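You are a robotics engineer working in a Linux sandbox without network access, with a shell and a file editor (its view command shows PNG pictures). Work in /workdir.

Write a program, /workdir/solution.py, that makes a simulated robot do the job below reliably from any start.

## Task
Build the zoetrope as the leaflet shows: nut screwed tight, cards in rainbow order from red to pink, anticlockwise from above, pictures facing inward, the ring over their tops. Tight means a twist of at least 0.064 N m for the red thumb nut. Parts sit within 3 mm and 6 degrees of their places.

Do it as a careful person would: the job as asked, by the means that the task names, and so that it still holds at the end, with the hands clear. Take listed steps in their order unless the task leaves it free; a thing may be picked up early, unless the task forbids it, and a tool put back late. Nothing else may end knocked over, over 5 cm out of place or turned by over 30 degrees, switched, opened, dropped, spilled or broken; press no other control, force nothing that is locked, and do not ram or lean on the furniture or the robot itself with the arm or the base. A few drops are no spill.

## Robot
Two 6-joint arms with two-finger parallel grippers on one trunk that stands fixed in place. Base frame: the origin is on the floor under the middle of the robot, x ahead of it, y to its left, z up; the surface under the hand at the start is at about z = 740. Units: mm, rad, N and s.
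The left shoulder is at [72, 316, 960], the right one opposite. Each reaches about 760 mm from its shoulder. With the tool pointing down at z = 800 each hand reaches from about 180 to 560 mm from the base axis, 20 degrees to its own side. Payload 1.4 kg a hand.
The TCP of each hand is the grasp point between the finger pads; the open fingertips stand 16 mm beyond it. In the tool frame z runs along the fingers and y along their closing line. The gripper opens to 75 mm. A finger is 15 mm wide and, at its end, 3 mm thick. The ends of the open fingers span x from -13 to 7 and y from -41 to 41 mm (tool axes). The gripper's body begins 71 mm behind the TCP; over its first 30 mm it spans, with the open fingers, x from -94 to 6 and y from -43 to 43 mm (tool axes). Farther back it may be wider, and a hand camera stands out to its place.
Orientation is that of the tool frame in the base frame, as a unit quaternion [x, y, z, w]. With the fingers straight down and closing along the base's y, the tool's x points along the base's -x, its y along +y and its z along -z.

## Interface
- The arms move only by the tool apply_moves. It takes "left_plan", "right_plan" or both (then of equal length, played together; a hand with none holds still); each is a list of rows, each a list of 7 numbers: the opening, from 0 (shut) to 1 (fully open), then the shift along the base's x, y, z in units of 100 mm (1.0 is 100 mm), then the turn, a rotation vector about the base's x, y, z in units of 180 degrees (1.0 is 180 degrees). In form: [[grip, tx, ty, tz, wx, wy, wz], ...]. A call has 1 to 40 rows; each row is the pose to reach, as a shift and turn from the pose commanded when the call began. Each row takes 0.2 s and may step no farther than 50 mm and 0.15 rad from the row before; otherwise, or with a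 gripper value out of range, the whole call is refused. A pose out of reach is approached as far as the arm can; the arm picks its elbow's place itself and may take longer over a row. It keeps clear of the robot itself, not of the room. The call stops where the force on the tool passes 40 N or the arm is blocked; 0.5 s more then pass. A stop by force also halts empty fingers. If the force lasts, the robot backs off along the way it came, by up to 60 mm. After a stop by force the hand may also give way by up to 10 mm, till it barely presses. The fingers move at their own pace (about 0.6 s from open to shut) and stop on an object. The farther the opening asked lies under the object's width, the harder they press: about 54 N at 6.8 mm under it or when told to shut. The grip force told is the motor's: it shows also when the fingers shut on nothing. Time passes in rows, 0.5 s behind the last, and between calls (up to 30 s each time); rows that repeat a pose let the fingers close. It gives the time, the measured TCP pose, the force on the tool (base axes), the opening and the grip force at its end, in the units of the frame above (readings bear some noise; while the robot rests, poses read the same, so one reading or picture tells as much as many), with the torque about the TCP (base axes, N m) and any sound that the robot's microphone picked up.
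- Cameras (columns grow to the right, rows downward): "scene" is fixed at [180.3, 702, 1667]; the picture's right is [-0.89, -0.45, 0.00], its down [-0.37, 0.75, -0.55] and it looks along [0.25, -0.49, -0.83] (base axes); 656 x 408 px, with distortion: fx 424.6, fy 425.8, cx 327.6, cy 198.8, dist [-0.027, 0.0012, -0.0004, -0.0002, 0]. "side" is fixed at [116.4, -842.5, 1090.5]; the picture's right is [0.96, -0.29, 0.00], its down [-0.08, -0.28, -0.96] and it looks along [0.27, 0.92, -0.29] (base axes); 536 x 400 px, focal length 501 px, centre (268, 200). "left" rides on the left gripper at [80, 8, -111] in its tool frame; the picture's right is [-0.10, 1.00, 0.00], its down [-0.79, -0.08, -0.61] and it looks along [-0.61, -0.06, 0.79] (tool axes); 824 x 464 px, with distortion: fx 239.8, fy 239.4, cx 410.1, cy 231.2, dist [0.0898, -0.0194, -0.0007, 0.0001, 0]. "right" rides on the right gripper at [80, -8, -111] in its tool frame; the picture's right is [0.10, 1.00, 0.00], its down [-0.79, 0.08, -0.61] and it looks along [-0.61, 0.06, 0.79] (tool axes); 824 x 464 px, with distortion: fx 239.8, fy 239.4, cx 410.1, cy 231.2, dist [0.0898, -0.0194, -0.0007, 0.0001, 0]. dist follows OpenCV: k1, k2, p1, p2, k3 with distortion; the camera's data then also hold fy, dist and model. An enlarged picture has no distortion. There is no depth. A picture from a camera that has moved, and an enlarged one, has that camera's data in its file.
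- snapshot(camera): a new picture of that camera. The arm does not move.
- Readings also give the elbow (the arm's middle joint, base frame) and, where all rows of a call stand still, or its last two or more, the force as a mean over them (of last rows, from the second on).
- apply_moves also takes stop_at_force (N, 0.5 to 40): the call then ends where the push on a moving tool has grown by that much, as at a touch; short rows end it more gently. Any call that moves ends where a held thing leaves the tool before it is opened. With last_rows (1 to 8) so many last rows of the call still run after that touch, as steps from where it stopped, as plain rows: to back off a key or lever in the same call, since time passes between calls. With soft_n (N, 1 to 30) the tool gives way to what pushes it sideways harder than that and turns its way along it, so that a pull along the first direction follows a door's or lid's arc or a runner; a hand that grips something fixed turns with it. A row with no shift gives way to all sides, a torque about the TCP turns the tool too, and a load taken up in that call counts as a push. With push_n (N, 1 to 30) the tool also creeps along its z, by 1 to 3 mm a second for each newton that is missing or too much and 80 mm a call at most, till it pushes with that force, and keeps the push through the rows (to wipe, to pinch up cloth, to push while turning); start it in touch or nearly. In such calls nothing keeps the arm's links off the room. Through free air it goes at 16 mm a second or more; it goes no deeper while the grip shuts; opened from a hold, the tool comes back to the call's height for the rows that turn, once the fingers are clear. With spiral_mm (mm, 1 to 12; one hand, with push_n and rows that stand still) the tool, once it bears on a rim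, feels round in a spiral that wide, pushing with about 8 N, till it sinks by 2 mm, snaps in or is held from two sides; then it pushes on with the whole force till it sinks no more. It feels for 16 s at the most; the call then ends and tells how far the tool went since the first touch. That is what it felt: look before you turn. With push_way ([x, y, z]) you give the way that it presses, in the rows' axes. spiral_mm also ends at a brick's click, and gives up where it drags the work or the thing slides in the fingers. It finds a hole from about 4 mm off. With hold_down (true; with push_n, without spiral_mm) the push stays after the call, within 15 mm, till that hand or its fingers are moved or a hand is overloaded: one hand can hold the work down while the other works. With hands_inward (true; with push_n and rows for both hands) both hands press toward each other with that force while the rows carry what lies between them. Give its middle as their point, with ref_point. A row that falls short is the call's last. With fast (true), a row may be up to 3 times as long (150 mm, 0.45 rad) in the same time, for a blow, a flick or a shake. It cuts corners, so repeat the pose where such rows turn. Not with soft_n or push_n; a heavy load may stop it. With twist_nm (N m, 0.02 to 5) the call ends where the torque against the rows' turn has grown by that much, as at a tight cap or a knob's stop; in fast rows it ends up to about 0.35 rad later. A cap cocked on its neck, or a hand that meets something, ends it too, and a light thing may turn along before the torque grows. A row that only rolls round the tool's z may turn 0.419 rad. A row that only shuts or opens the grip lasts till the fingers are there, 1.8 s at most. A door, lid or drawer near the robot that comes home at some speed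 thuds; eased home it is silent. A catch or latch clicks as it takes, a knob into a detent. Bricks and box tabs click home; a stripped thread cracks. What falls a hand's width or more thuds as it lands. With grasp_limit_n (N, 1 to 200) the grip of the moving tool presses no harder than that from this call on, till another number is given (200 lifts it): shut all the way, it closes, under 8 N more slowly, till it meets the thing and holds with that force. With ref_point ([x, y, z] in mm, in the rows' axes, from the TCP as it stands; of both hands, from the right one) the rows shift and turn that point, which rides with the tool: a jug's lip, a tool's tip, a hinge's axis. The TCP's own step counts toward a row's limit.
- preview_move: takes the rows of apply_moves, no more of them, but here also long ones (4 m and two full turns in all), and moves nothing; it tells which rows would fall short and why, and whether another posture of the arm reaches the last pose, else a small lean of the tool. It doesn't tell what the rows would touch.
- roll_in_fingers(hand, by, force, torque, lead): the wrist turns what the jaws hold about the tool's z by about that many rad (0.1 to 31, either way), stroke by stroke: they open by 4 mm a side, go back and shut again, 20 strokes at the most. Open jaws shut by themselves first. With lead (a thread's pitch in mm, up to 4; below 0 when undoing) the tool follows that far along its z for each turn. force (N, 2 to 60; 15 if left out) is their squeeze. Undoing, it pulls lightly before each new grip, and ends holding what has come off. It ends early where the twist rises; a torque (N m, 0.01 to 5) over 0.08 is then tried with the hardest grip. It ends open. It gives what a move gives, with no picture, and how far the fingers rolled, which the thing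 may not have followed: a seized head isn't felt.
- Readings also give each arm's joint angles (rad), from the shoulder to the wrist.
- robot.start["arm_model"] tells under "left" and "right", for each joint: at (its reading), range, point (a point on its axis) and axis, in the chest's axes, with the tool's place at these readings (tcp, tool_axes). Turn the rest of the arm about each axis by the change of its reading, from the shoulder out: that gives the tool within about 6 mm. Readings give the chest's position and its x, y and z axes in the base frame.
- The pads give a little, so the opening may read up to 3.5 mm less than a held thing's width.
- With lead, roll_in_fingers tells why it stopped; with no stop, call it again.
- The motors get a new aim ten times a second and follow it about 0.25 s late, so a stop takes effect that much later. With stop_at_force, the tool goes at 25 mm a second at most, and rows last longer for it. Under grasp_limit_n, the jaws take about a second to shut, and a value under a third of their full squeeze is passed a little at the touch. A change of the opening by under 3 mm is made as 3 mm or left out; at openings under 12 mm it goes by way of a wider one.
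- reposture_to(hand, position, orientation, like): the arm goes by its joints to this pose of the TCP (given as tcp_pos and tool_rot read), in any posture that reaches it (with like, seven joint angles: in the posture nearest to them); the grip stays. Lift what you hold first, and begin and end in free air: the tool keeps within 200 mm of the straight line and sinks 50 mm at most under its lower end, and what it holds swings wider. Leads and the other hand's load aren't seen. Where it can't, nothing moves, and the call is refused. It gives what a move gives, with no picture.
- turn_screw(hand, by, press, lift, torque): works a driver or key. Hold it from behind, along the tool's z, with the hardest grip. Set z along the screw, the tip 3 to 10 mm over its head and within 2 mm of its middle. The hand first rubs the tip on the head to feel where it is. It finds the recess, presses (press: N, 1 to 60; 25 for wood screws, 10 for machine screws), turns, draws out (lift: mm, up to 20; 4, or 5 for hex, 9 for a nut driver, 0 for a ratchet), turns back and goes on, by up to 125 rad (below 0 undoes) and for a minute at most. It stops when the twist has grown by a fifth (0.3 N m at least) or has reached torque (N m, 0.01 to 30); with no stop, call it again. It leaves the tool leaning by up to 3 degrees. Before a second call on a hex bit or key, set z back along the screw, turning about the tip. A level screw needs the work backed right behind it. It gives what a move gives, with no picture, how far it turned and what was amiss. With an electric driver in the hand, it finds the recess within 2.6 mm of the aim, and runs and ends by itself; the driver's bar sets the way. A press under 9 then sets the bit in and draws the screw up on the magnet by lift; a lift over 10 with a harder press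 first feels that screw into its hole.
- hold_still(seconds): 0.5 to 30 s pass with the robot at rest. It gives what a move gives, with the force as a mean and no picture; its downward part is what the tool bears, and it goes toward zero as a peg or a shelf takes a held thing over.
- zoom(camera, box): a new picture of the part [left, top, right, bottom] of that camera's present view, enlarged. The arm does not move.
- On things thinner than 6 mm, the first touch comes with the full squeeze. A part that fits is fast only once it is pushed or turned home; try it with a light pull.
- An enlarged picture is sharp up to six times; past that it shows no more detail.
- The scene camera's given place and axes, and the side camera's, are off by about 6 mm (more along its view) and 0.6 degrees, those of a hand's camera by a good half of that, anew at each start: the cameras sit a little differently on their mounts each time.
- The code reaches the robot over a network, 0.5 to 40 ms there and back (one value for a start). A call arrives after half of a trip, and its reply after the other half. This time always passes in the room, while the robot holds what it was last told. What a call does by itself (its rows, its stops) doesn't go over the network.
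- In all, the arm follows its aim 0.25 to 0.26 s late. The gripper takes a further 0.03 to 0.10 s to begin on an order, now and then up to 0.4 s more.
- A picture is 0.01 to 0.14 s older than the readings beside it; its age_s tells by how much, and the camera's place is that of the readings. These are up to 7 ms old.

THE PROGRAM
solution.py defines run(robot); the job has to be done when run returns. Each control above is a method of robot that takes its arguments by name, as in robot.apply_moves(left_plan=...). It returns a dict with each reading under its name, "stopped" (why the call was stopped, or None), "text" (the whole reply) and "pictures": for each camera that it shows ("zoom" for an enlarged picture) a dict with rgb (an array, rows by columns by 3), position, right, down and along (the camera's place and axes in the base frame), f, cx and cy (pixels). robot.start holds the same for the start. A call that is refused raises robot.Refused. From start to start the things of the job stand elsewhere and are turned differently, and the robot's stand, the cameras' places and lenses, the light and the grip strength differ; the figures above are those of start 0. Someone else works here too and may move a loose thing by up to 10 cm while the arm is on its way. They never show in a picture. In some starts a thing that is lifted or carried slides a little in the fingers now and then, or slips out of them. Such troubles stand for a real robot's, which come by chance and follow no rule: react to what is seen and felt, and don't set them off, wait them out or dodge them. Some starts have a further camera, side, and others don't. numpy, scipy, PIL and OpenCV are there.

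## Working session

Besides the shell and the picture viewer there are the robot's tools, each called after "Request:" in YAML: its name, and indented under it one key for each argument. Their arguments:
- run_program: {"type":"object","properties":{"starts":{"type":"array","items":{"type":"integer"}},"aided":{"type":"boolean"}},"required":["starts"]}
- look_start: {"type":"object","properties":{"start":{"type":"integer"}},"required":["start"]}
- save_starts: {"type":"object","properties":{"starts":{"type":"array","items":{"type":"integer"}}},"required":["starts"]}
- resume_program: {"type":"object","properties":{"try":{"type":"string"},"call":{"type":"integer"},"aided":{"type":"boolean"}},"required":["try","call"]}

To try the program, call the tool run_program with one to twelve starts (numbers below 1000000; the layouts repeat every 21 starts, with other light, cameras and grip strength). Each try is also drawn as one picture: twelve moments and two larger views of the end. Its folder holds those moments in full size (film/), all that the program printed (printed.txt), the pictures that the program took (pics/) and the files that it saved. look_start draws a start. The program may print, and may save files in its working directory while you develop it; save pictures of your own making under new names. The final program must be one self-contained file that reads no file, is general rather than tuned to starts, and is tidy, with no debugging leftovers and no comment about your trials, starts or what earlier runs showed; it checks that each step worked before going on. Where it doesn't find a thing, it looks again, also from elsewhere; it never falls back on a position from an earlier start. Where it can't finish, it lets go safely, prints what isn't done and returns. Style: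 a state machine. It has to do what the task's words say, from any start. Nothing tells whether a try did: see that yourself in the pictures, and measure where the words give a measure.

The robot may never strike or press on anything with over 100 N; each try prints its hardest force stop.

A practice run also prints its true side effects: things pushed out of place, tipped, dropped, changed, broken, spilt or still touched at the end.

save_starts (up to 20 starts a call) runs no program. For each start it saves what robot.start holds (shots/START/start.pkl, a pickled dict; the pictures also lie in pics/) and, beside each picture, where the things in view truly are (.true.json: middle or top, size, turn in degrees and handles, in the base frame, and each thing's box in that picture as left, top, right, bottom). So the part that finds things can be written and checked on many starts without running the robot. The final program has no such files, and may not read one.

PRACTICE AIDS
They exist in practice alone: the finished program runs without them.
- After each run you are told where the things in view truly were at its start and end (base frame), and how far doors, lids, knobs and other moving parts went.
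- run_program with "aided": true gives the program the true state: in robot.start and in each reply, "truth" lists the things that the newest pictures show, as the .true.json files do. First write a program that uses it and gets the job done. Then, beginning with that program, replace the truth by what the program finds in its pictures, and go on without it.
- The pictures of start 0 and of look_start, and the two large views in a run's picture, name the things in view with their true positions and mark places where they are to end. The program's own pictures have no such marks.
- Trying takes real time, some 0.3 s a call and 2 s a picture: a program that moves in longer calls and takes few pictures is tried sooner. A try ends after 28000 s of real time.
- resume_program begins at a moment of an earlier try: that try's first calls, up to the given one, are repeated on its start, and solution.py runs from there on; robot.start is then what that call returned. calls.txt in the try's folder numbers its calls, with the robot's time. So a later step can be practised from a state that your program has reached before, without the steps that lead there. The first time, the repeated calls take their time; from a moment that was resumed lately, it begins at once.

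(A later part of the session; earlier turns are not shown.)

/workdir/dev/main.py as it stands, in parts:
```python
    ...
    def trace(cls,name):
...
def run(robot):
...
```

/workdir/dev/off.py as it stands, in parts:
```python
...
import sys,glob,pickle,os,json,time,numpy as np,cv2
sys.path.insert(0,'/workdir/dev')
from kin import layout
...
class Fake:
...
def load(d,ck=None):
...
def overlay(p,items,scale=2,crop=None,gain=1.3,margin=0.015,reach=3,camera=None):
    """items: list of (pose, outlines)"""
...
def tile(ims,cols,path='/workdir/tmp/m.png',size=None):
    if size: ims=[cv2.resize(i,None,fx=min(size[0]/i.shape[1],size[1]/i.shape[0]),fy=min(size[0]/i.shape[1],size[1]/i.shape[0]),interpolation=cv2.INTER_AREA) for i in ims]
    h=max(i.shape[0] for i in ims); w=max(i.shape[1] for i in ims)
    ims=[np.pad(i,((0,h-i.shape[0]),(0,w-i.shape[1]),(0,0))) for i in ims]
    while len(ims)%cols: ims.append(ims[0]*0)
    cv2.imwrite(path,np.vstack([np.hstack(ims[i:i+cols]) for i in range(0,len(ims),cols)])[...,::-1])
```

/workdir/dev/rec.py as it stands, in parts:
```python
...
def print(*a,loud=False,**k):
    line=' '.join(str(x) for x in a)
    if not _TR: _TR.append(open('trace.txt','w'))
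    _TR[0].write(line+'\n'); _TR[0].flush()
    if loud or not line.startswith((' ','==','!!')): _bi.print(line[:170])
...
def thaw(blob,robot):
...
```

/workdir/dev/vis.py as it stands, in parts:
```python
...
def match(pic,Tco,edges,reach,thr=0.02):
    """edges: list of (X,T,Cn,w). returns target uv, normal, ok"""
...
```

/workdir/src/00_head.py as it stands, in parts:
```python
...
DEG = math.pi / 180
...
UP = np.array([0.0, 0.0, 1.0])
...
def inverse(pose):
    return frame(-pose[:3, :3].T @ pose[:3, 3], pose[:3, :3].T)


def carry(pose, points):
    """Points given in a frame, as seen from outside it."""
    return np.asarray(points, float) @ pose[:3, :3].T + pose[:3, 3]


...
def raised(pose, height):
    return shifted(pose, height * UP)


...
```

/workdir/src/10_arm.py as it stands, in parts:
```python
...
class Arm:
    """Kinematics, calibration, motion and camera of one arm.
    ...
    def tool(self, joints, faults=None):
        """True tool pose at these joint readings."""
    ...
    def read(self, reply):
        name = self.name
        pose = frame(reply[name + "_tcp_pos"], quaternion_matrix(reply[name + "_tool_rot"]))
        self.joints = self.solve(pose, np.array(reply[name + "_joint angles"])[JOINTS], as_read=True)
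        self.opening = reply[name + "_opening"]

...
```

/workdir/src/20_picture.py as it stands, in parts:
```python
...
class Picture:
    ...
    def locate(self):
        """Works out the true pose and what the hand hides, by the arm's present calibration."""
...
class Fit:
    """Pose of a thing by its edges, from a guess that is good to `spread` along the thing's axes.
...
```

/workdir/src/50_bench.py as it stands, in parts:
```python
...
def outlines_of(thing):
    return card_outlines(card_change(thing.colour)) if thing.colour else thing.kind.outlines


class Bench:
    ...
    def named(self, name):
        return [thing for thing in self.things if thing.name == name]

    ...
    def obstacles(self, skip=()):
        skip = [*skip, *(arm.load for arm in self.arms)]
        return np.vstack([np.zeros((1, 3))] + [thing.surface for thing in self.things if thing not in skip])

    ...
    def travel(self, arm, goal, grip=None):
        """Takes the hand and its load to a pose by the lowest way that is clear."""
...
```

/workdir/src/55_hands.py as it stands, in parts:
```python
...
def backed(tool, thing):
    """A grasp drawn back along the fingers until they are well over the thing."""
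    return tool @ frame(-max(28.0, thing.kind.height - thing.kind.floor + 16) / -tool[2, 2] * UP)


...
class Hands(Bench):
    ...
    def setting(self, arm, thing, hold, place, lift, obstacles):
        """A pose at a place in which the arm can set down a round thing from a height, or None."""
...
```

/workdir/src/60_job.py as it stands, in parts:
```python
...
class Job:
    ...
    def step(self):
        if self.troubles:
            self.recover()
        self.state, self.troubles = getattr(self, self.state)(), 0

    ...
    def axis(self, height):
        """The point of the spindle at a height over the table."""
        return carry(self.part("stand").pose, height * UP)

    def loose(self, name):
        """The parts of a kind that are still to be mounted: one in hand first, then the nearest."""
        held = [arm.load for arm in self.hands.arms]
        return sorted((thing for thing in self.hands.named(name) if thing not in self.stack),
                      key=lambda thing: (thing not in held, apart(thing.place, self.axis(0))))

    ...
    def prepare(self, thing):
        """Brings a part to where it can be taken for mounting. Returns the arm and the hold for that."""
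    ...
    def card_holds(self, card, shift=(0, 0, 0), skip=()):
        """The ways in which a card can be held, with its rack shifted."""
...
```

```bash
cd /workdir && for s in 5 6; do echo; grep -v "^    [a-z]" runs/030_start$s/trace.txt | sed -n '/next: make_room/,$p' | cut -c1-135 | sed 's/fit //; s/step //; s/share //' | head -42; done
```

```text
== checkpoint 98 t=132 next: make_room (cpu 1)
 [98 t=132] bring(collar)
 [98 t=132] pick(left, collar, tilt44)
   [102] look collar [ 3.15 -2.63 -4.49] [0.04 0.18 0.  ] 1.00 at [660.94  43.01 735.51]
   [110] look_at_load collar [ 4.64 -1.49  1.7 ] [0.44 0.14 0.  ] 1.00 at [661.71  47.75 757.18]
 [110 t=156] put(left, [595.  60. 740.])
!! TROUBLE at call 110
make_room: the collar cannot be set down
 [111 t=157] bring(collar)
 [111 t=157] pick(left, collar, tilt44)
   [113] look collar [0. 0. 0.] [0. 0. 0.] 0.00 at [638.32  56.87 783.81]
 [113 t=176] find_again(collar)
   [116] find_in collar [ 2.94  2.76 -0.41] [-0.01  0.01 -0.  ] 0.58 at [658.43  45.78 739.59]
!! TROUBLE at call 116
make_room: the collar was not where it had been
 [116 t=187] bring(collar)
 [116 t=187] pick(left, collar, tilt44)
   [119] look collar [0. 0. 0.] [0. 0. 0.] 0.00 at [636.6   55.33 772.51]
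 [119 t=215] find_again(collar)
   [122] find_in collar [ 5.87  0.95 -0.27] [-0.01  0.01  0.  ] 0.54 at [661.37  42.45 739.73]
!! TROUBLE at call 122
make_room: the collar was not where it had been
 [122 t=226] bring(collar)
 [122 t=226] pick(left, collar, tilt44)
   [125] look collar [0. 0. 0.] [0. 0. 0.] 0.00 at [640.64  50.35 770.92]
 [125 t=255] find_again(collar)
   [128] find_in collar [ 5.58  2.23 -0.62] [-0.01  0.01 -0.  ] 0.54 at [661.08  45.22 739.38]
!! TROUBLE at call 128
make_room: the collar was not where it had been
 [128 t=266] bring(collar)
 [128 t=266] pick(left, collar, tilt44)
   [131] look collar [0. 0. 0.] [0. 0. 0.] 0.00 at [640.57  54.59 769.86]
 [131 t=295] find_again(collar)
   [134] find_in collar [ 3.6   2.46 -0.76] [-0.01  0.01 -0.  ] 0.54 at [659.09  45.47 739.24]
!! TROUBLE at call 134
make_room: the collar was not where it had been
 [134 t=305] bring(collar)
 [134 t=305] pick(left, collar, tilt44)
   [137] look collar [0. 0. 0.] [0. 0. 0.] 0.00 at [637.49  56.14 772.91]
 [137 t=335] find_again(collar)
   [140] find_in collar [ 5.39  2.07 -0.07] [ 0. -0.  0.] 0.50 at [660.88  43.6  739.93]
   [142] find_in collar [ 3.88  2.74 -0.51] [-0.    0.01 -0.  ] 0.50 at [662.36  45.76 739.49]

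== checkpoint 107 t=136 next: make_room (cpu 1)
 [107 t=136] bring(collar)
 [107 t=136] pick(right, collar, tilt38)
   [110] look collar [ 2.66 -3.06 -0.31] [-0.05  0.12 -0.  ] 1.00 at [ 680.07 -266.73  739.69]
   [118] look_at_load collar [-0.88 -0.21  1.22] [-0.92 -0.09 -0.  ] 1.00 at [ 679.2  -266.92  764.04]
 [118 t=154] put(right, [ 595. -270.  740.])
!! TROUBLE at call 118
make_room: the collar cannot be set down
 [119 t=155] bring(collar)
 [119 t=155] pick(right, collar, tilt38)
   [121] look collar [ 2.61 -1.02  0.55] [ 0. -0. -0.] 0.08 at [ 660.91 -268.07  792.57]
 [121 t=172] find_again(collar)
   [124] find_in collar [-2.59  0.73 -0.22] [0. 0. 0.] 0.38 at [ 667.91 -257.78  739.78]
   [130] find_in collar [-4.64  0.71 -0.34] [-0. -0.  0.] 0.42 at [ 668.36 -260.31  739.66]
   [132] find_in collar [ 1.58 -2.3  -0.1 ] [0.01 0.01 0.  ] 0.29 at [ 676.59 -262.29  739.9 ]
   [134] find_in collar [ 1.34  0.87 -0.2 ] [ 0.    0.01 -0.  ] 0.38 at [ 668.83 -259.12  739.8 ]
!! TROUBLE at call 134
make_room: the collar is not to be seen
== checkpoint 134 t=196 next: mount_turntable (cpu 16)
 [134 t=196] pick(right, turntable, tilt20)
   [137] look turntable [ 2.52 -2.52  1.39] [-0.01  0.06 -0.  ] 1.00 at [ 557.92 -108.37  741.39]
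   [145] look_at_load turntable [ 0.27 -0.06  0.07] [-0.04  0.24 -0.  ] 1.00 at [ 555.79 -109.35  763.19]
 [146 t=248] hover(right, 0.5, 120.0, [0 0])
   [147] look_at_load turntable [0.04 0.05 0.01] [ 0.1  -0.08 -0.  ] 0.74 at [372.8   73.94 868.41]
   [148] look stand [ 1.29 -0.07 -0.47] [-0.01 -0.04 -0.  ] 0.90 at [376.67  74.2  741.5 ]
   [152] look_at_load turntable [ 0.03  0.01 -0.04] [ 0.01 -0.03 -0.  ] 0.76 at [376.71  74.62 861.13]
   [153] look stand [-1.18  1.55 -1.6 ] [ 0.01 -0.01 -0.  ] 0.67 at [375.71  75.89 739.89]
   [157] look_at_load turntable [-0.    0.    0.01] [-0. -0. -0.] 0.76 at [375.7   75.41 859.71]
   [158] look stand [ 0.29 -1.    0.11] [-0.02 -0.01 -0.  ] 0.80 at [375.87  74.87 740.  ]
 [158 t=253] let_down(right, 55.0)
  [163] let_down -> 1.0 lag [-1.01 -1.67 -1.02]
 [165 t=262] is_seated(right, turntable)
   [166] look turntable [0.65 0.15 1.5 ] [0.1  0.26 0.  ] 0.76 at [376.52  74.95 793.5 ]
   [166] fit_slots slot [ 0.12  0.08 -0.29] [-0.1   0.08 -0.36] 0.99 at [376.65  75.   793.2 ]
  [166] is_seated -> 1.0 lag [-0.04  0.78 -1.19]
== checkpoint 166 t=262 next: mount_upper_collar (cpu 16)
 [166 t=262] pick(right, collar, tilt10)
!! TROUBLE at call 166
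mount_upper_collar: the right arm cannot reach its next pose
 [168 t=264] pick(right, collar, tilt10)
!! TROUBLE at call 168
mount_upper_collar: the right arm cannot reach its next pose
```

```bash
cd /workdir && cat > dev/tr.sh <<'E'
#!/bin/bash
# tr.sh RUN FROM_CALL TO_CALL : compact trace
awk -v a=$2 -v b=${3:-99999} '{ if (match($0,/\[(call )?[0-9]+/)) {s=substr($0,RSTART,RLENGTH); gsub(/[^0-9]/,"",s); if ($0 !~ /^    [a-z]/) n=s+0} if (n>=a && n<=b) print }' runs/$1/trace.txt | grep -v "^    [a-z]" | sed 's/fit //; s/step //; s/share //; s/  */ /g; s/\[ /[/g; s/ \]/]/g' | awk '/look turntable/{hold=$0; next} /fit_slots/{hold=""} {if(hold!=""){print hold; hold=""} print}' | cut -c1-140
E
chmod +x dev/tr.sh; dev/tr.sh 030_start0 298; dev/tr.sh 030_start1 425
```

```text
 [298] nut_height nut [0.07 -0.05 0.22] [0. 0.02 0.] 0.84 at [373.29 83.58 844.91]
 [298] nut_height -> 104.38 lag [0.1 -0. 0.]
 [298 t=412] stroke(left, 0.42)
 [303] stroke -> 0.0 lag [-0.34 0.06 2.02]
 [303 t=418] nut_height(left)
 [304] fit_slots slot [0.11 0.05 -0.28] [-0.13 0.32 -0.06] 0.96 at [372.4 83.85 792.55]
 [305] nut_height nut [-0.17 0.13 -0.11] [0. -0.01 -0.] 0.91 at [372.96 84. 844.82]
 [305] nut_height -> 104.27 lag [-0.34 0.06 2.02]
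 [305 t=418] stroke(left, 3.63)
 [call 309] STOPPED stopped in row 4 (left hand): the torque grew by the amount asked; the commanded pose is now the measured one
 [310] stroke -> 1.0 lag [-0.1 -0.2 -0.1]
 [310 t=425] nut_height(left)
 [311] fit_slots slot [0.1 0.09 -0.36] [-0.15 0.24 0.37] 0.96 at [373.7 84.08 792.51]
 [312] nut_height nut [0.05 0.07 0.] [-0. 0.02 0.] 0.86 at [374.45 84.11 844.78]
 [312] nut_height -> 104.28 lag [-0.1 -0.2 -0.1]
 [312 t=425] stroke(left, 0.42)
 [317] stroke -> 0.0 lag [-0.58 -0.06 2.53]
 [317 t=431] nut_height(left)
 [318] fit_slots slot [0.11 0.04 -0.29] [-0.17 0.32 -0.15] 0.97 at [372.61 83.55 792.67]
 [319] nut_height nut [-0.09 -0.02 0.15] [0.01 0.01 0.] 0.88 at [373.18 83.54 845.09]
 [319] nut_height -> 104.42 lag [-0.58 -0.06 2.53]
 [319 t=431] stroke(left, 3.63)
 [call 323] STOPPED stopped in row 4 (left hand): the torque grew by the amount asked; the commanded pose is now the measured one
 [324] stroke -> 1.0 lag [-0.1 -0.2 -0.]
 [324 t=438] nut_height(left)
 [325] fit_slots slot [0.07 0.08 -0.34] [-0.18 0.23 -0.24] 0.97 at [373.4 83.91 792.55]
 [326] nut_height nut [-0. 0.06 -0.11] [0. 0. -0.] 0.86 at [374.08 83.94 844.86]
 [326] nut_height -> 104.32 lag [-0.1 -0.2 -0.]
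 [326 t=438] stroke(left, 0.42)
 [331] stroke -> 0.0 lag [-0.42 0.06 0.95]
 [331 t=444] nut_height(left)
 [332] fit_slots slot [0.09 0.07 -0.35] [-0.17 0.25 0.1] 0.96 at [375.28 83.67 792.38]
 [333] nut_height nut [-0.05 0.09 0.02] [0. 0. -0.] 0.91 at [375.9 83.66 844.72]
 [333] nut_height -> 104.34 lag [-0.42 0.06 0.95]
== checkpoint 334 t=445 next: insert_card (cpu 5)
 [334 t=445] pick(left, blue card, tilt0)
 [336] look_at_card card [-0.48 -0.84 0.4] [-1.63 0.12 0.23] 0.94 at [327.12 538.11 745.4]
 [342] look_at_load card [1.53 0.44 -0.54] [0.38 0.07 0.17] 0.92 at [324.97 539.69 767.44]
 [345] fit_slots slot [0.17 0.09 -0.31] [-0.12 0.26 0.09] 0.99 at [373.19 84.24 792.08]
 [346] look_at_load card [0.79 -0.04 -0.53] [-0.02 0.09 0.15] 1.00 at [273.25 69.92 829.55]
 [347 t=469] enter_slot(left, blue card, 0)
 [349] look_at_load card [0.32 0.05 -0.83] [0.02 0.14 0.16] 1.00 at [305.51 75.21 816.57]
 [350] fit_slots slot [0.09 0.03 -0.27] [-0.04 0.26 0.05] 0.99 at [374.01 84.13 792.19]
 [352] look_at_load card [0.1 0.06 -0.78] [0.03 0.24 0.15] 0.97 at [307.45 75.33 816.12]
 [353] fit_slots slot [0.16 0.04 -0.32] [-0.09 0.22 0.22] 1.00 at [374.83 85.36 792.02]
 [355] look_at_load card [-0.08 0.09 -0.74] [0.07 0.31 0.17] 0.97 at [308.21 75.83 815.19]
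 [356] fit_slots slot [0.14 0.04 -0.33] [-0.08 0.21 0.05] 0.99 at [375.15 85.61 792.34]
 [358] look_at_load card [-0.02 0.08 -0.72] [0.04 0.22 0.15] 0.97 at [308.51 76.39 816.23]
 [359] fit_slots slot [0.13 0.05 -0.28] [-0.12 0.22 0.02] 0.99 at [375.07 85.4 792.35]
 [363] fit_slots slot [0.15 0.07 -0.25] [-0.05 0.3 -0.19] 1.00 at [374.14 84.86 792.31]
 [363] enter_slot -> 1.0 lag [-0.34 0.5 -0.8]
 [368] fit_slots slot [0.18 0.05 -0.31] [-0.13 0.29 -0.] 0.99 at [373.87 85.6 792.88]
 [369] look_at_card card [0.37 0.06 -1.49] [0.2 0.1 0.12] 1.00 at [307.09 80.03 795.01]
== checkpoint 369 t=482 next: insert_card (cpu 2)
 [369 t=482] pick(left, teal card, tilt0)
 [371] look_at_card card [1.52 -2.03 -0.88] [-1.44 0.11 0.24] 0.96 at [540.21 347.53 744.12]
 [378] look_at_load card [0.07 0.39 -0.65] [0.37 0.56 0.21] 0.97 at [539.73 346.9 769.22]
 [381] fit_slots slot [0.3 -0.11 -0.54] [-0.08 0.13 -0.06] 0.99 at [373.34 85.07 792.54]
 [382] look_at_load card [0.6 0.05 -0.44] [0.14 0.61 0.21] 1.00 at [294.6 152.04 829.05]
 [383 t=508] enter_slot(left, teal card, 0)
 [385] look_at_load card [0.21 0.03 -0.78] [-0.03 0.06 0.12] 1.00 at [320.36 127.69 816.89]
 [386] fit_slots slot [0.15 -0.08 -0.39] [-0.05 0.18 -0.29] 0.98 at [374.24 85.55 792.24]
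 [388] look_at_load card [-0.32 0.23 -0.65] [0.11 0.07 0.09] 0.86 at [322.21 127.83 814.93]
 [389] fit_slots slot [0.16 -0.07 -0.36] [-0.07 0.21 -0.27] 1.00 at [374.89 86.43 792.21]
 [391] look_at_load card [0.16 -0.07 -0.66] [-0.06 0.08 0.14] 0.97 at [322.82 127.69 815.74]
 [392] fit_slots slot [0.19 -0.08 -0.43] [-0.08 0.2 0.12] 0.99 at [374.73 86.5 792.35]
 [394] look_at_load card [0.86 -0.07 -0.77] [-0.04 -0.22 0.19] 1.00 at [321.33 129.41 815.39]
 [395] fit_slots slot [0.11 -0.03 -0.29] [-0.02 0.19 0.18] 0.97 at [374.8 86.54 792.49]
 [399] fit_slots slot [0.23 0.01 -0.96] [-0.46 -0.4 -0.12] 0.95 at [374.73 84.94 792.23]
 [399] enter_slot -> 1.0 lag [1.13 1.51 0.87]
 [404] fit_slots slot [0.25 -0.06 -0.61] [-0.13 0.13 -0.07] 0.98 at [375.04 85.81 793.03]
 [405] look_at_card card [0.03 -0.72 1.18] [-3.41 0. -0.14] 0.07 at [328.89 141.34 797.62]
!! TROUBLE at call 405
insert_card: the teal card does not stand in its slot
 [407 t=525] pick(left, green card, tilt0)
 [409] look_at_card card [0.95 1.13 -1.16] [-1.49 -0.01 -0.25] 1.00 at [513.65 543.19 743.84]
 [417] look_at_load card [1.41 -0.29 -0.12] [-0.24 -0.45 -0.1] 1.00 at [511.66 544.71 767.82]
 [419] fit_slots slot [0.16 -0.01 -0.3] [-0.11 0.27 0.08] 0.99 at [375.13 85.91 792.92]
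 [420] look_at_load card [-0.62 0.08 -0.09] [0. 0.38 0.1] 1.00 at [379.62 192.5 831.8]
 [421 t=544] enter_slot(left, green card, 0)
 [423] look_at_load card [-0.11 0.01 -0.18] [0.01 0.14 -0.03] 1.00 at [379.59 159.91 817.89]
 [424] fit_slots slot [-0.04 0.07 -0.11] [-0.13 0.24 -0.06] 1.00 at [374.63 85.39 792.48]
 [426] look_at_load card [0.12 -0.04 -0.05] [-0.01 -0.18 0.02] 1.00 at [377.79 165.37 819.4]
 [427] fit_slots slot [-0.05 0.05 -0.19] [-0.13 0.17 2.28] 0.97 at [375.65 86.59 792.79]
 [429] look_at_load card [-0.12 0.04 -0.08] [0.01 0.16 0.02] 1.00 at [374.03 185.88 825.86]
 [430] fit_slots slot [0.34 -0.29 -0.34] [0.12 0.04 -0.74] 0.28 at [375.25 85.99 792.8]
 [432] look_at_load card [-0.03 0.02 -0.09] [-0.01 -0.01 -0.1] 1.00 at [394.19 232.12 832.5]
 [433] fit_slots slot [0.35 -0.58 -0.67] [0.27 0.27 0.72] 0.22 at [374.81 86.88 792.66]
 [441] fit_slots slot [0.39 -0.14 0.21] [-0.14 0.15 -0.7] 0.38 at [375.03 89.09 794.18]
 [441] enter_slot -> 0.0 lag [-0.74 1.16 0.4]
 [443 t=606] enter_slot(left, green card, 0)
!! TROUBLE at call 443
insert_card: the left arm cannot reach along its way
!! TROUBLE at call 444
insert_card: the left arm cannot reach its next pose
!! TROUBLE at call 444
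insert_card: the left arm cannot reach its next pose
!! TROUBLE at call 444
insert_card: the left arm cannot reach its next pose
!! TROUBLE at call 444
insert_card: the left arm cannot reach its next pose
Not done: the 'insert_card' and those after it.
 [427] fit_slots slot [-0.01 0.01 -0.19] [-0.02 0.03 0.05] 0.95 at [377.03 17.01 793.77]
 [427] enter_slot -> 0.0 lag [1.2 0.88 0.43]
 [428 t=548] enter_slot(left, green card, 0)
 [430] look_at_load card [-0.54 -0.08 -0.08] [-0.05 0.93 -0.33] 0.96 at [407.75 77.14 834.91]
 [431] fit_slots slot [0.04 0.02 -0.09] [0.05 0.11 2.98] 0.87 at [377.73 17.52 794.]
 [433] look_at_load card [0.25 -0.05 0.07] [-0.01 0.05 -0.04] 1.00 at [404.58 77.74 855.43]
 [434] fit_slots slot [-0.67 0.94 0.86] [0.29 0.02 -0.36] 0.17 at [376.35 17.23 794.61]
 [436] look_at_load card [-0.41 0.09 -0.05] [0.08 0.07 0.16] 1.00 at [413.47 68.8 906.84]
 [437] fit_slots slot [-0.4 0.12 0.43] [-0.11 -0.07 0.67] 0.95 at [376.69 15.92 795.4]
!! TROUBLE at call 437
insert_card: the left arm cannot reach along its way
!! TROUBLE at call 438
insert_card: the left arm cannot reach its next pose
!! TROUBLE at call 438
insert_card: the left arm cannot reach its next pose
!! TROUBLE at call 438
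insert_card: the left arm cannot reach its next pose
!! TROUBLE at call 438
insert_card: the left arm cannot reach its next pose
!! TROUBLE at call 438
insert_card: the left arm cannot reach its next pose
Not done: the 'insert_card' and those after it.
```

```bash
cd /workdir && cat > tmp/v.py <<'E'
import sys; sys.path.insert(0,'/workdir/dev')
from off import *
d=sys.argv[1]; arms,pics,log=load('runs/'+d)
ns=[int(x) for x in sys.argv[2].split(',')]
ims=[]
for n in ns:
    im=np.clip(pics[n].image*1.3,0,255).astype(np.uint8).copy(); cv2.putText(im,str(n),(5,25),0,0.9,(255,255,0),2); ims.append(im)
tile(ims,int(sys.argv[3]),size=(int(sys.argv[4]),int(sys.argv[4])))
E
python3 tmp/v.py 030_start0 404,405,419,420,423,424,426,427,429 3 560
```

```text
(no output)
```

View /workdir/tmp/m.png

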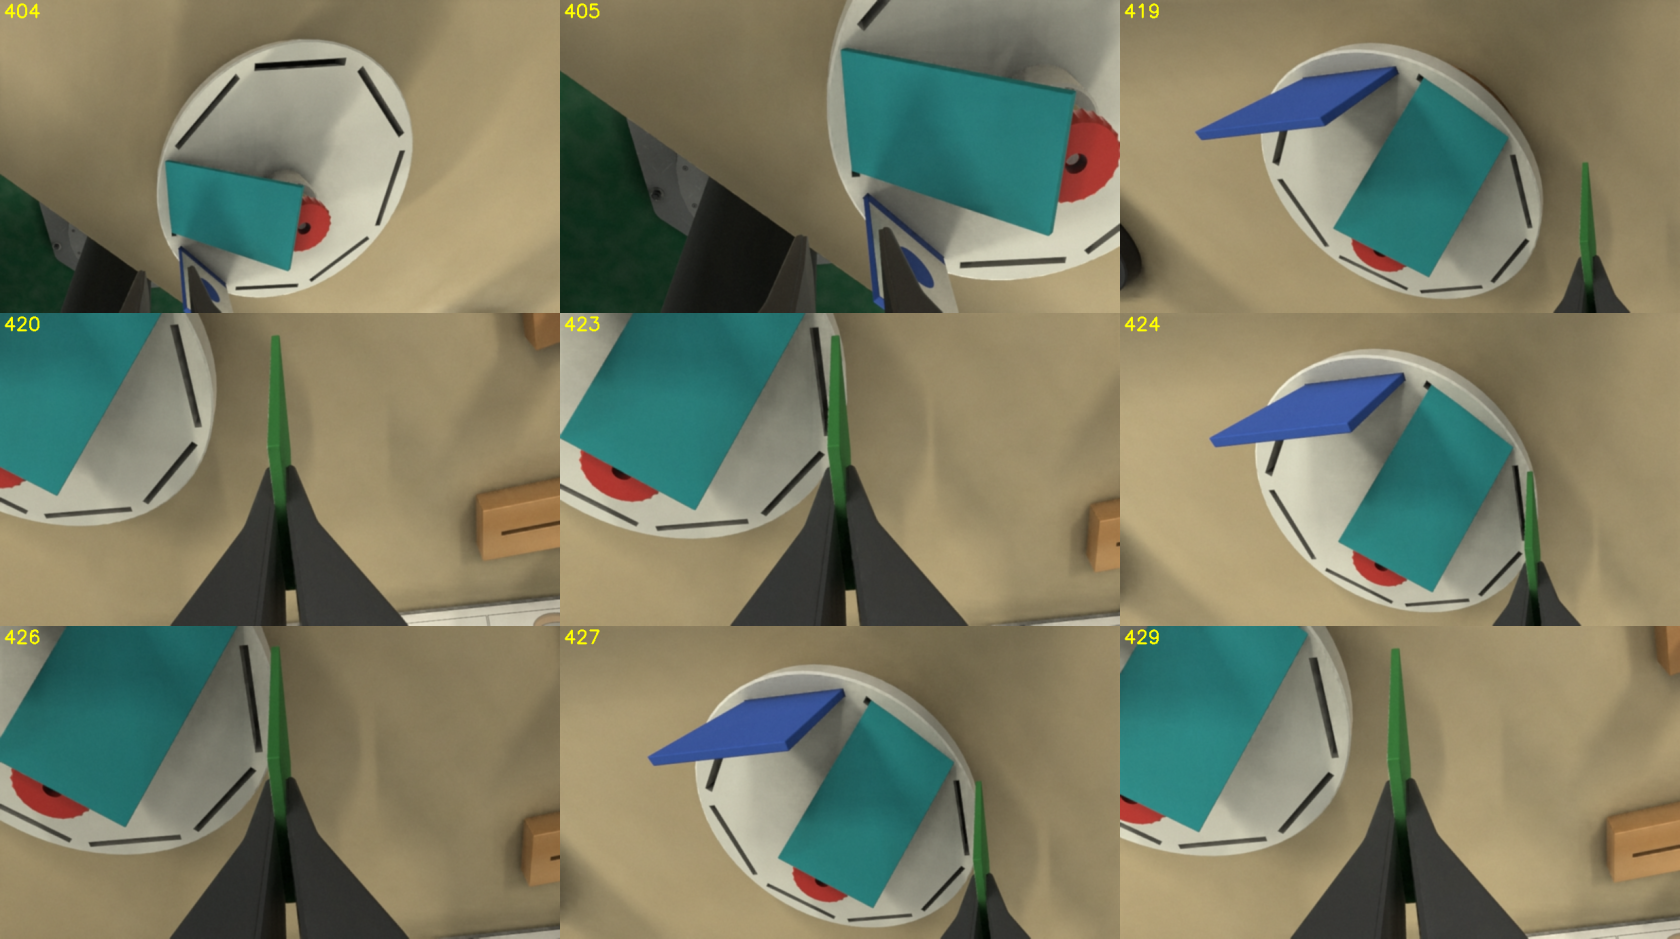

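```bash
cd /workdir && cat > dev/calls.py <<'E'
import pickle,numpy as np,sys
np.set_printoptions(precision=1,suppress=True,linewidth=200)
st,log=pickle.load(open('runs/%s/calls.pkl'%sys.argv[1],'rb'))
off=int(sys.argv[4]) if len(sys.argv)>4 else 0
for i in range(int(sys.argv[2])-1-off,min(len(log),int(sys.argv[3])-off)):
    n,kw,r=log[i]
    if n=='apply_moves':
        a='left' if 'left_plan' in kw else 'right'; p=np.array(kw[a+'_plan'])
        print(i+1+off,a[0],len(p),'t%.1f'%r['t'],'cmd',p[-1,1:4]*100,p[-1,4:]*180,'pos',r[a+'_tcp_pos'],'q',(np.array(r[a+'_joint angles'])[[0,1,3,4,5,6]]*57.3),'o',r[a+'_opening'],'F',r[a+'_wrist_force'],(r['stopped'] or '')[:60])
E
python3 dev/calls.py 030_start0 378 432; grep -n "call 4[0-9][0-9] " runs/030_start0/trace.txt | head
```

```text
379 l 40 t505.5 cmd [-234.6 -185.5   60. ] [  2.4   7.8 136.1] pos [309.5, 165.7, 913.8] q [ 33.2   5.  113.7  62.6  83.3 -91.6] o 2.0 F [4.5, -2.1, 1.3] 
380 l 1 t506.3 cmd [-3.6 -2.7 -0.5] [-0.3 -0.2 -3.9] pos [305.6, 163.0, 913.4] q [ 34.    4.2 114.6  62.6  83.2 -94.2] o 2.0 F [1.6, -0.9, 0.3] 
383 l 6 t508.2 cmd [ 27.3 -23.   -1.9] [-0.8  0.3 -0.7] pos [333.1, 140.0, 911.8] q [ 34.5  11.4 106.7  62.9  82.7 -94.8] o 2.0 F [-2.6, 0.7, -1.4] 
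384 l 2 t509.1 cmd [ -0.4  -0.  -10.8] [-0.1  0.4  0.1] pos [332.1, 139.8, 901.9] q [ 34.4  12.  108.3  61.   82.5 -94.8] o 2.0 F [-0.4, -0.2, 0.5] 
387 l 1 t510.1 cmd [ 1.6  0.8 -0.4] [0.  0.1 0.3] pos [334.0, 140.2, 900.7] q [ 34.   12.6 107.8  61.1  82.2 -95.1] o 2.0 F [-2.3, 0.7, 0.9] 
390 l 1 t511.1 cmd [0.1 1.2 1.5] [ 0.1 -0.2  0.3] pos [334.9, 140.3, 902.0] q [ 33.9  12.6 107.5  61.4  82.2 -94.7] o 2.0 F [-3.1, 0.8, -0.7] 
393 l 1 t512.0 cmd [-0.8  1.6  1. ] [ 0.  -0.1 -0.3] pos [334.0, 142.7, 902.5] q [ 33.7  12.2 107.9  61.4  82.3 -95.3] o 2.0 F [2.7, -1.2, -0.2] 
396 l 6 t514.0 cmd [-0.1  0.  -7.7] [0. 0. 0.] pos [332.6, 143.6, 895.0] q [ 33.7  12.3 109.6  59.7  82.2 -95.4] o 2.0 F [-0.7, 0.3, 1.1] 
397 l 2 t514.9 cmd [ 1.6  1.1 -0.4] [ 0.3 -0.  -0.3] pos [334.5, 144.8, 894.6] q [ 33.3  12.6 109.3  59.8  82.2 -95.7] o 2.0 F [-5.0, 2.8, 0.1] 
398 l 7 t516.9 cmd [-5.6 -6.8 -4.7] [ 4.5 -3.8  0. ] pos [330.4, 138.2, 891.1] q [ 38.2  12.3 111.2  56.9  88.6 -91.2] o 2.0 F [0.6, -0.2, 3.9] 
400 l 6 t518.8 cmd [  2.2   3.8 -12.3] [-0.9 -0.5 -3. ] pos [330.1, 143.2, 886.2] q [ 37.6  11.  114.1  54.7  88.8 -94.3] o 2.0 F [-2.6, -1.1, 24.6] 
401 l 1 t519.5 cmd [ 0. -0.  4.] [-0. -0. -0.] pos [332.4, 142.6, 888.7] q [ 37.5  10.9 113.6  54.9  88.9 -94.6] o 2.0 F [-2.9, 0.2, 20.9] 
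402 l 1 t521.3 cmd [0. 0. 0.] [0. 0. 0.] pos [333.1, 143.0, 890.9] q [ 37.6  10.6 113.5  55.   89.3 -94.6] o 17.0 F [0.4, -1.4, 1.6] 
403 l 5 t522.9 cmd [ 1.7  2.7 42.8] [ 0.6 -0.9  0. ] pos [332.1, 143.9, 924.0] q [ 37.3   8.5 108.2  62.8  88.9 -94.9] o 17.0 F [2.2, -2.4, -1.3] 
406 l 1 t524.0 cmd [0. 0. 0.] [0. 0. 0.] pos [332.1, 144.0, 924.0] q [ 37.3   8.4 108.2  62.7  88.9 -94.9] o 29.2 F [-0.2, -0.8, -0.3] 
407 l 1 t524.7 cmd [0. 0. 0.] [0. 0. 0.] pos [332.1, 144.0, 924.0] q [ 37.3   8.4 108.2  62.7  88.9 -94.9] o 29.2 F [0.8, -0.3, 0.7] 
408 l 17 t529.0 cmd [182.3 405.9 -60. ] [ 1.7 -0.1 51.1] pos [513.6, 549.8, 863.8] q [ -24.    61.1   39.    79.5   90.4 -105. ] o 29.2 F [-9.1, -4.7, -1.5] 
410 l 1 t530.3 cmd [-1.6 -0.2 -0.3] [ 0.2  0.  -0.3] pos [511.7, 549.7, 862.5] q [ -24.1   60.4   40.6   78.8   90.4 -105.4] o 21.1 F [4.6, 1.8, -0.6] 
411 l 6 t532.1 cmd [  0.1  -0.2 -35. ] [ 0.3 -0.2 -0. ] pos [511.7, 548.2, 828.5] q [ -23.9   59.8   49.6   69.9   90.7 -105.2] o 21.1 F [9.6, 3.9, -0.8] 
412 l 1 t532.8 cmd [ 0.1  1.3 -1. ] [-0.1  0.2 -0. ] pos [514.3, 549.7, 829.3] q [ -23.9   60.8   47.5   71.    90.7 -105.2] o 21.1 F [-6.4, -3.5, -0.1] 
413 l 1 t533.6 cmd [-2.5 -0.2 -1.8] [-0.2  0.1 -0. ] pos [511.7, 549.4, 825.4] q [ -24.    60.6   48.7   70.3   90.7 -105.2] o 21.1 F [4.3, 2.9, 0.2] 
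414 l 1 t534.5 cmd [0.1 0.1 2.1] [-0.1 -0.2 -0. ] pos [512.2, 550.4, 827.7] q [ -24.    60.4   48.5   70.5   90.7 -105.3] o 21.1 F [10.4, 3.9, -0.9] 
415 l 1 t535.4 cmd [0. 0. 0.] [0. 0. 0.] pos [512.1, 550.6, 827.3] q [ -24.2   60.5   48.4   70.5   90.3 -105.4] o 2.0 F [2.9, 0.4, 0.0] 
416 l 6 t537.2 cmd [ 0.2  0.  25. ] [ 0. -0. -0.] pos [511.9, 550.4, 851.3] q [ -24.2   60.1   43.7   75.7   90.3 -105.3] o 2.0 F [-8.6, -3.8, -1.5] 
418 l 21 t542.3 cmd [-136.8 -354.6   58.5] [-5.8 -4.9 81.5] pos [373.9, 195.8, 913.8] q [16.8 17.7 98.5 57.7 91.2 16.7] o 2.0 F [3.5, -0.5, 0.9] 
421 l 6 t544.3 cmd [ -0.5 -33.9  -2.3] [ 0.2  0.3 -0. ] pos [373.1, 161.8, 909.8] q [21.8 20.2 96.1 57.7 91.6 21.9] o 2.0 F [-5.3, 2.8, -1.4] 
422 l 2 t545.4 cmd [ 0.1  0.  -9. ] [ 0.3  0.2 -0. ] pos [374.1, 162.1, 900.4] q [21.9 21.3 96.7 56.5 91.9 21.9] o 2.0 F [-4.2, 2.0, -0.6] 
425 l 2 t546.6 cmd [-2.7  6.5  2.2] [-0.  -0.1 -0.2] pos [372.8, 167.6, 901.7] q [21.2 20.6 97.3 56.6 91.8 21.3] o 2.0 F [2.8, -1.3, -0.4] 
428 l 4 t548.1 cmd [-4.4 19.6  5.1] [-0.  -0.3 -0.1] pos [367.9, 188.0, 908.2] q [ 18.6  17.5 100.   56.6  92.   18.3] o 2.0 F [5.0, -2.1, 0.0] 
431 l 9 t550.7 cmd [19.8 46.9  7.3] [ -0.3   0.1 -10.5] pos [388.0, 236.6, 914.8] q [10.9 18.8 96.8 58.3 89.9  0.1] o 2.0 F [-3.5, -0.3, -0.9] 
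```

```bash
cd /workdir && cat > tmp/v2.py <<'E'
import sys; sys.path.insert(0,'/workdir/dev')
from off import *
import off
d='runs/030_start0'
st,log=pickle.load(open(d+'/calls.pkl','rb'))
job=thaw(open(d+'/ck_0334.pkl','rb').read(),Fake(st))
arms,pics,log=load(d)
A=job.hands.arms[0]
for p in pics.values():
    if p.arm.name=='left': p.arm=A; p.locate()
card=[c for c in job.hands.named('card') if c.colour=='blue'][0]
hold=job.card_holds(card)[0][1]
print(hold)
ims=[]
for n in (342,346,349):
    p=pics[n]; h=hold.copy()
    for k in range(8):
        f=Fit(p,p.tool@h,outlines_of(card),(3,0.4,1.0,0.01,0.02,0.01),3,0.005,pivot=75*UP); h=inverse(p.tool)@f.pose
        print(n,k,f.step[:3],f.step[3:]/DEG,round(f.share,2),h[:3,3],carry(h,85*UP))
        if k==0: ims.append(overlay(p,[(f.pose,outlines_of(card))],scale=2,crop=30,margin=0.005))
    ims.append(overlay(p,[(f.pose,outlines_of(card))],scale=2,crop=30,margin=0.005))
tile(ims,6)
E
python3 tmp/v2.py
```

```text
[[-1. -0.  0. -1.]
 [ 0.  1.  0.  0.]
 [ 0.  0. -1. 81.]
 [ 0.  0.  0.  1.]]
342 0 [ 1.33  0.41 -0.58] [0.37 0.12 0.18] 0.92 [-2.33  0.41 81.58] [-2.5  -0.14 -3.42]
342 1 [ 0.16  0.04 -0.61] [0.03 0.18 0.14] 0.92 [-2.48  0.45 82.19] [-2.93 -0.14 -2.81]
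342 2 [ 0.18  0.02 -0.61] [0.01 0.1  0.13] 0.92 [-2.66  0.48 82.8 ] [-3.25 -0.13 -2.2 ]
342 3 [ 0.17  0.02 -0.59] [0.01 0.06 0.12] 0.92 [-2.82  0.51 83.39] [-3.5  -0.11 -1.61]
342 4 [ 0.16  0.02 -0.55] [0.   0.04 0.11] 0.92 [-2.98  0.53 83.93] [-3.72 -0.09 -1.06]
342 5 [ 0.15  0.01 -0.51] [-0.    0.07  0.1 ] 0.95 [-3.12  0.55 84.44] [-3.97 -0.07 -0.55]
342 6 [ 0.13  0.01 -0.45] [-0.    0.07  0.09] 0.95 [-3.25  0.56 84.9 ] [-4.21 -0.05 -0.09]
342 7 [ 0.12  0.01 -0.41] [-0.    0.05  0.08] 0.95 [-3.37  0.57 85.31] [-4.4  -0.04  0.32]
346 0 [ 1.95  0.35 -0.46] [0.35 0.04 0.2 ] 1.0 [-2.95  0.35 81.46] [-3.01 -0.16 -3.54]
346 1 [ 0.15  0.04 -0.54] [0.02 0.07 0.12] 1.0 [-3.1   0.39 82.  ] [-3.27 -0.16 -3.  ]
346 2 [ 0.15  0.02 -0.49] [0.01 0.03 0.11] 1.0 [-3.24  0.42 82.5 ] [-3.46 -0.14 -2.5 ]
346 3 [ 0.13  0.02 -0.45] [0.01 0.08 0.1 ] 1.0 [-3.37  0.44 82.95] [-3.7  -0.13 -2.05]
346 4 [ 0.12  0.02 -0.43] [0.01 0.06 0.09] 1.0 [-3.49  0.46 83.38] [-3.9  -0.12 -1.62]
346 5 [ 0.11  0.02 -0.39] [0.01 0.07 0.09] 1.0 [-3.6   0.48 83.76] [-4.12 -0.11 -1.23]
346 6 [ 0.1   0.01 -0.35] [0.   0.05 0.08] 1.0 [-3.69  0.5  84.12] [-4.29 -0.09 -0.88]
346 7 [ 0.1   0.01 -0.33] [0.   0.05 0.08] 1.0 [-3.79  0.52 84.45] [-4.46 -0.08 -0.55]
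349 0 [ 2.09  0.36 -0.67] [0.34 0.11 0.22] 1.0 [-3.09  0.36 81.67] [-3.25 -0.15 -3.32]
349 1 [ 0.23  0.05 -0.82] [0.04 0.16 0.17] 1.0 [-3.31  0.42 82.49] [-3.72 -0.15 -2.5 ]
349 2 [ 0.24  0.04 -0.82] [0.02 0.12 0.17] 1.0 [-3.54  0.47 83.32] [-4.12 -0.13 -1.68]
349 3 [ 0.22  0.04 -0.77] [0.03 0.15 0.17] 1.0 [-3.76  0.51 84.09] [-4.57 -0.12 -0.9 ]
349 4 [ 0.21  0.04 -0.74] [0.03 0.14 0.16] 1.0 [-3.96  0.56 84.83] [-4.98 -0.11 -0.16]
349 5 [ 0.2   0.03 -0.69] [0.02 0.12 0.15] 1.0 [-4.16  0.6  85.53] [-5.35 -0.1   0.54]
349 6 [ 0.18  0.02 -0.6 ] [0.   0.06 0.12] 1.0 [-4.33  0.63 86.13] [-5.61 -0.07  1.14]
349 7 [ 0.16  0.02 -0.52] [0.01 0.07 0.11] 1.0 [-4.48  0.66 86.65] [-5.85 -0.05  1.66]
```

View /workdir/tmp/m.png

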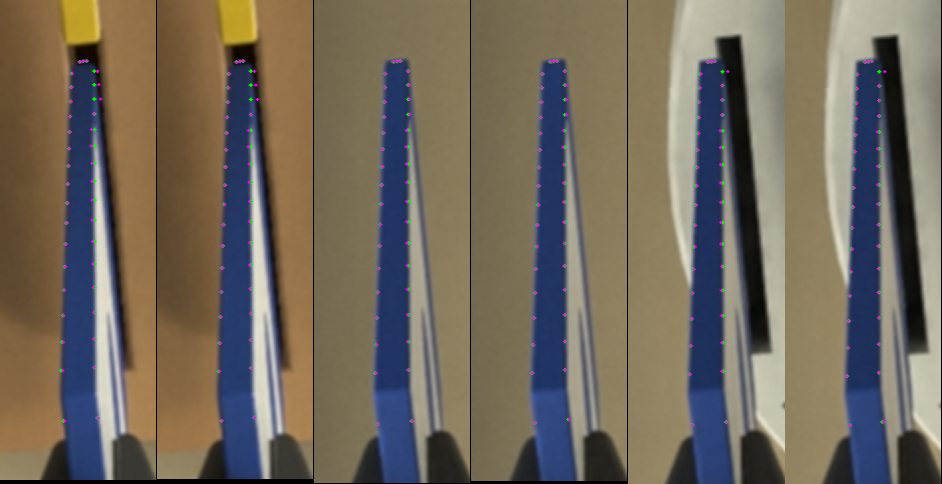

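```bash
cd /workdir && cat > tmp/prof.py <<'E'
import sys; sys.path.insert(0,'/workdir/dev')
from off import *
import cProfile,pstats
d='runs/030_start0'
st,log=pickle.load(open(d+'/calls.pkl','rb'))
job=thaw(open(d+'/ck_0149.pkl','rb').read(),Fake(st))
Arm.play=lambda s,path,grip=None,**k: (setattr(s,'aim',path[-1]),setattr(s,'joints',path[-1]))
def go():
    c=job.loose('collar')[0]; H=job.hands
    arm,hold=job.prepare(c)
    H.travel(arm,backed(c.pose@inverse(hold),c),48)
    arm.load,arm.hold=c,hold
    pose=H.setting(arm,c,hold,job.axis(92),36,H.obstacles(job.stack))
    H.travel(arm,raised(pose,36)@inverse(hold))
    print(len(H.obstacles()))
cProfile.run('go()','tmp/prof.out')
pstats.Stats('tmp/prof.out').sort_stats('cumtime').print_stats(22)
E
python3 tmp/prof.py | cut -c1-130 | grep -v "^$" | head -32; nproc
```

```text
4810
Mon Dec 28 14:28:53 2026    tmp/prof.out
         258886 function calls (257522 primitive calls) in 0.598 seconds
   Ordered by: cumulative time
   List reduced from 186 to 22 due to restriction <22>
   ncalls  tottime  percall  cumtime  percall filename:lineno(function)
        1    0.000    0.000    0.598    0.598 {built-in method builtins.exec}
        1    0.000    0.000    0.598    0.598 <string>:1(<module>)
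        1    0.000    0.000    0.598    0.598 /workdir/tmp/prof.py:8(go)
        2    0.000    0.000    0.559    0.280 /workdir/src/50_bench.py:46(travel)
        9    0.000    0.000    0.504    0.056 /workdir/src/50_bench.py:61(slack)
 1518/154    0.001    0.000    0.385    0.002 {built-in method builtins.min}
      345    0.000    0.000    0.380    0.001 /workdir/src/50_bench.py:56(room)
      350    0.001    0.000    0.377    0.001 /workdir/src/50_bench.py:63(<genexpr>)
      352    0.015    0.000    0.370    0.001 /workdir/src/50_bench.py:36(gap)
     3333    0.001    0.000    0.321    0.000 /workdir/src/50_bench.py:40(<genexpr>)
     2981    0.062    0.000    0.315    0.000 /workdir/src/10_arm.py:15(distance)
     9638    0.280    0.000    0.280    0.000 {method 'reduce' of 'numpy.ufunc' objects}
     3130    0.001    0.000    0.254    0.000 {method 'max' of 'numpy.ndarray' objects}
     1651    0.052    0.000    0.156    0.000 /workdir/src/10_arm.py:103(chain)
      507    0.007    0.000    0.118    0.000 /workdir/src/10_arm.py:113(tool)
       12    0.000    0.000    0.059    0.005 /workdir/src/10_arm.py:281(through)
       26    0.002    0.000    0.057    0.002 /workdir/src/10_arm.py:127(solve)
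    10551    0.005    0.000    0.055    0.000 /workdir/src/00_head.py:27(turn)
       24    0.001    0.000    0.051    0.002 /workdir/src/10_arm.py:204(paced)
    10551    0.047    0.000    0.047    0.000 {Rodrigues}
        8    0.000    0.000    0.036    0.005 /workdir/src/55_hands.py:46(workable)
2
```

```bash
cd /workdir && python3 dev/calls.py 030_start0 149 161 | cut -c1-170; python3 dev/calls.py 030_start0 207 212 | cut -c1-170; python3 dev/calls.py 030_start0 370 379 | cut -c1-170
```

```text
150 r 28 t194.3 cmd [ -79.  -603.7  108.1] [ -2.3  25.1 -94.4] pos [285.5, -521.2, 983.5] q [-45.7  17.8  82.9  77.7  88.2   1.9] o 46.2 F [3.7, -4.8, 2.2] 
151 l 19 t199.0 cmd [ 288.5 -247.2 -200.8] [  3.3 -10.  -48.8] pos [564.5, 268.1, 793.0] q [ 3.6 63.  50.4 55.9 90.3  1.8] o 48.3 F [-0.6, -0.3, 1.4] 
153 l 1 t199.8 cmd [-0.2  2.1 -4.4] [-0.   0.   0.1] pos [563.3, 270.0, 787.2] q [ 3.4 63.3 51.3 54.9 90.3  1.6] o 40.5 F [-5.5, 0.7, 1.1] 
154 l 5 t201.5 cmd [  5.9  -0.2 -26.6] [-0.1 -0.2  0. ] pos [568.7, 268.6, 760.1] q [ 3.5 67.  50.3 52.  90.3  1.7] o 40.5 F [6.8, -1.1, -0.8] 
155 l 1 t202.2 cmd [0.4 1.2 0.5] [-0.1  0.   0.1] pos [568.4, 270.9, 759.4] q [ 3.2 67.1 50.3 52.  90.3  1.8] o 40.5 F [-8.7, -0.5, 0.9] 
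156 l 1 t203.0 cmd [ 0.8 -1.1  1.2] [ 0.  -0.1 -0.3] pos [569.1, 270.3, 759.8] q [ 3.3 67.1 50.2 52.1 90.2  1.5] o 40.5 F [-9.0, 0.5, 0.9] 
157 l 1 t203.7 cmd [ 0.  -0.5  0.8] [-0.1  0.   0.1] pos [569.9, 269.8, 761.7] q [ 3.3 67.1 49.7 52.3 90.2  1.5] o 40.5 F [-3.4, 1.4, -0.5] 
158 l 1 t204.9 cmd [0. 0. 0.] [0. 0. 0.] pos [569.1, 270.3, 760.7] q [ 3.2 66.9 50.3 52.  90.   1.8] o 20.7 F [7.7, -0.2, -1.0] 
159 l 6 t206.6 cmd [ 0.1  0.1 25. ] [-0. -0. -0.] pos [568.9, 270.1, 784.3] q [ 3.2 65.3 48.  56.1 90.1  1.8] o 20.7 F [0.6, -0.1, -1.1] 
161 l 17 t211.0 cmd [-194.  -179.6  103.2] [ -0.2  -0.7 -30.3] pos [376.0, 92.3, 890.4] q [33.1 24.8 94.  50.  89.9  1.4] o 20.7 F [-0.4, 0.1, -0.6] 
208 l 1 t254.2 cmd [0. 0. 0.] [0. 0. 0.] pos [379.3, 90.1, 873.6] q [ 40.7  26.3  96.9  56.8  91.9 -95.2] o 38.4 F [0.7, -0.9, 0.6] 
209 l 11 t256.9 cmd [-0.1 -2.8 -1.9] [   1.8    2.  -151.9] pos [379.2, 85.6, 871.8] q [27.5 26.1 97.4 56.2 90.2 99.3] o 38.4 F [6.2, -2.5, -0.3] 
210 l 1 t258.7 cmd [0. 0. 0.] [0. 0. 0.] pos [379.8, 85.4, 871.9] q [27.5 25.9 97.6 55.8 90.2 99.4] o 26.9 F [2.5, -1.8, -0.4] 
211 l 32 t266.1 cmd [-0.7  3.3 -2.8] [ -1.4   0.6 152. ] pos [379.6, 89.0, 870.4] q [ 40.1  25.6  98.4  54.7  90.2 -96. ] o 26.9 F [4.4, -3.7, 3.5] 
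212 l 1 t267.4 cmd [0. 0. 0.] [0. 0. 0.] pos [379.7, 89.2, 870.4] q [ 40.1  25.7  98.4  54.7  90.3 -96. ] o 37.7 F [0.1, 0.7, 1.0] 
370 l 33 t489.9 cmd [231.8 263.2 -52.9] [   0.    -1.9 -177.7] pos [541.0, 349.4, 861.5] q [-10.9  52.3  55.8  71.3  90.6  87.8] o 29.2 F [9.4, 1.1, -0.2] 
372 l 1 t490.7 cmd [1.5 1.7 1.2] [-0.2  0.   0.5] pos [542.8, 351.3, 863.6] q [-11.1  52.9  54.2  72.2  90.6  88. ] o 21.1 F [-6.1, -1.9, -1.4] 
373 l 6 t492.5 cmd [ -0.5  -0.3 -36.9] [-0.2  0.2  0.1] pos [543.9, 352.0, 828.3] q [-11.2  54.5  59.5  65.3  90.2  88.3] o 21.1 F [0.4, -0.6, 1.5] 
374 l 1 t493.3 cmd [-1.6 -1.  -1.6] [ 0.2  0.3 -0.3] pos [540.9, 350.9, 823.8] q [-11.1  54.6  60.2  65.2  90.5  88.4] o 21.1 F [-5.5, -1.2, -1.1] 
375 l 1 t494.1 cmd [1.4 0.1 2.9] [ 0.  -0.5 -0.3] pos [542.4, 350.9, 826.5] q [-11.1  54.5  59.9  65.2  90.5  88.1] o 21.1 F [4.2, 1.0, -0.2] 
376 l 1 t495.0 cmd [0. 0. 0.] [0. 0. 0.] pos [543.7, 351.5, 827.9] q [-11.1  54.6  59.3  65.5  90.5  88.2] o 2.0 F [-3.7, -0.7, 0.8] 
377 l 6 t496.8 cmd [ 0.2  0.1 25. ] [ 0. -0.  0.] pos [543.7, 350.8, 853.5] q [-11.   53.7  55.1  70.7  90.5  88.2] o 2.0 F [-7.1, -0.7, -1.3] 
379 l 40 t505.5 cmd [-234.6 -185.5   60. ] [  2.4   7.8 136.1] pos [309.5, 165.7, 913.8] q [ 33.2   5.  113.7  62.6  83.3 -91.6] o 2.0 F [4.5, -2.1, 1.3] 
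```

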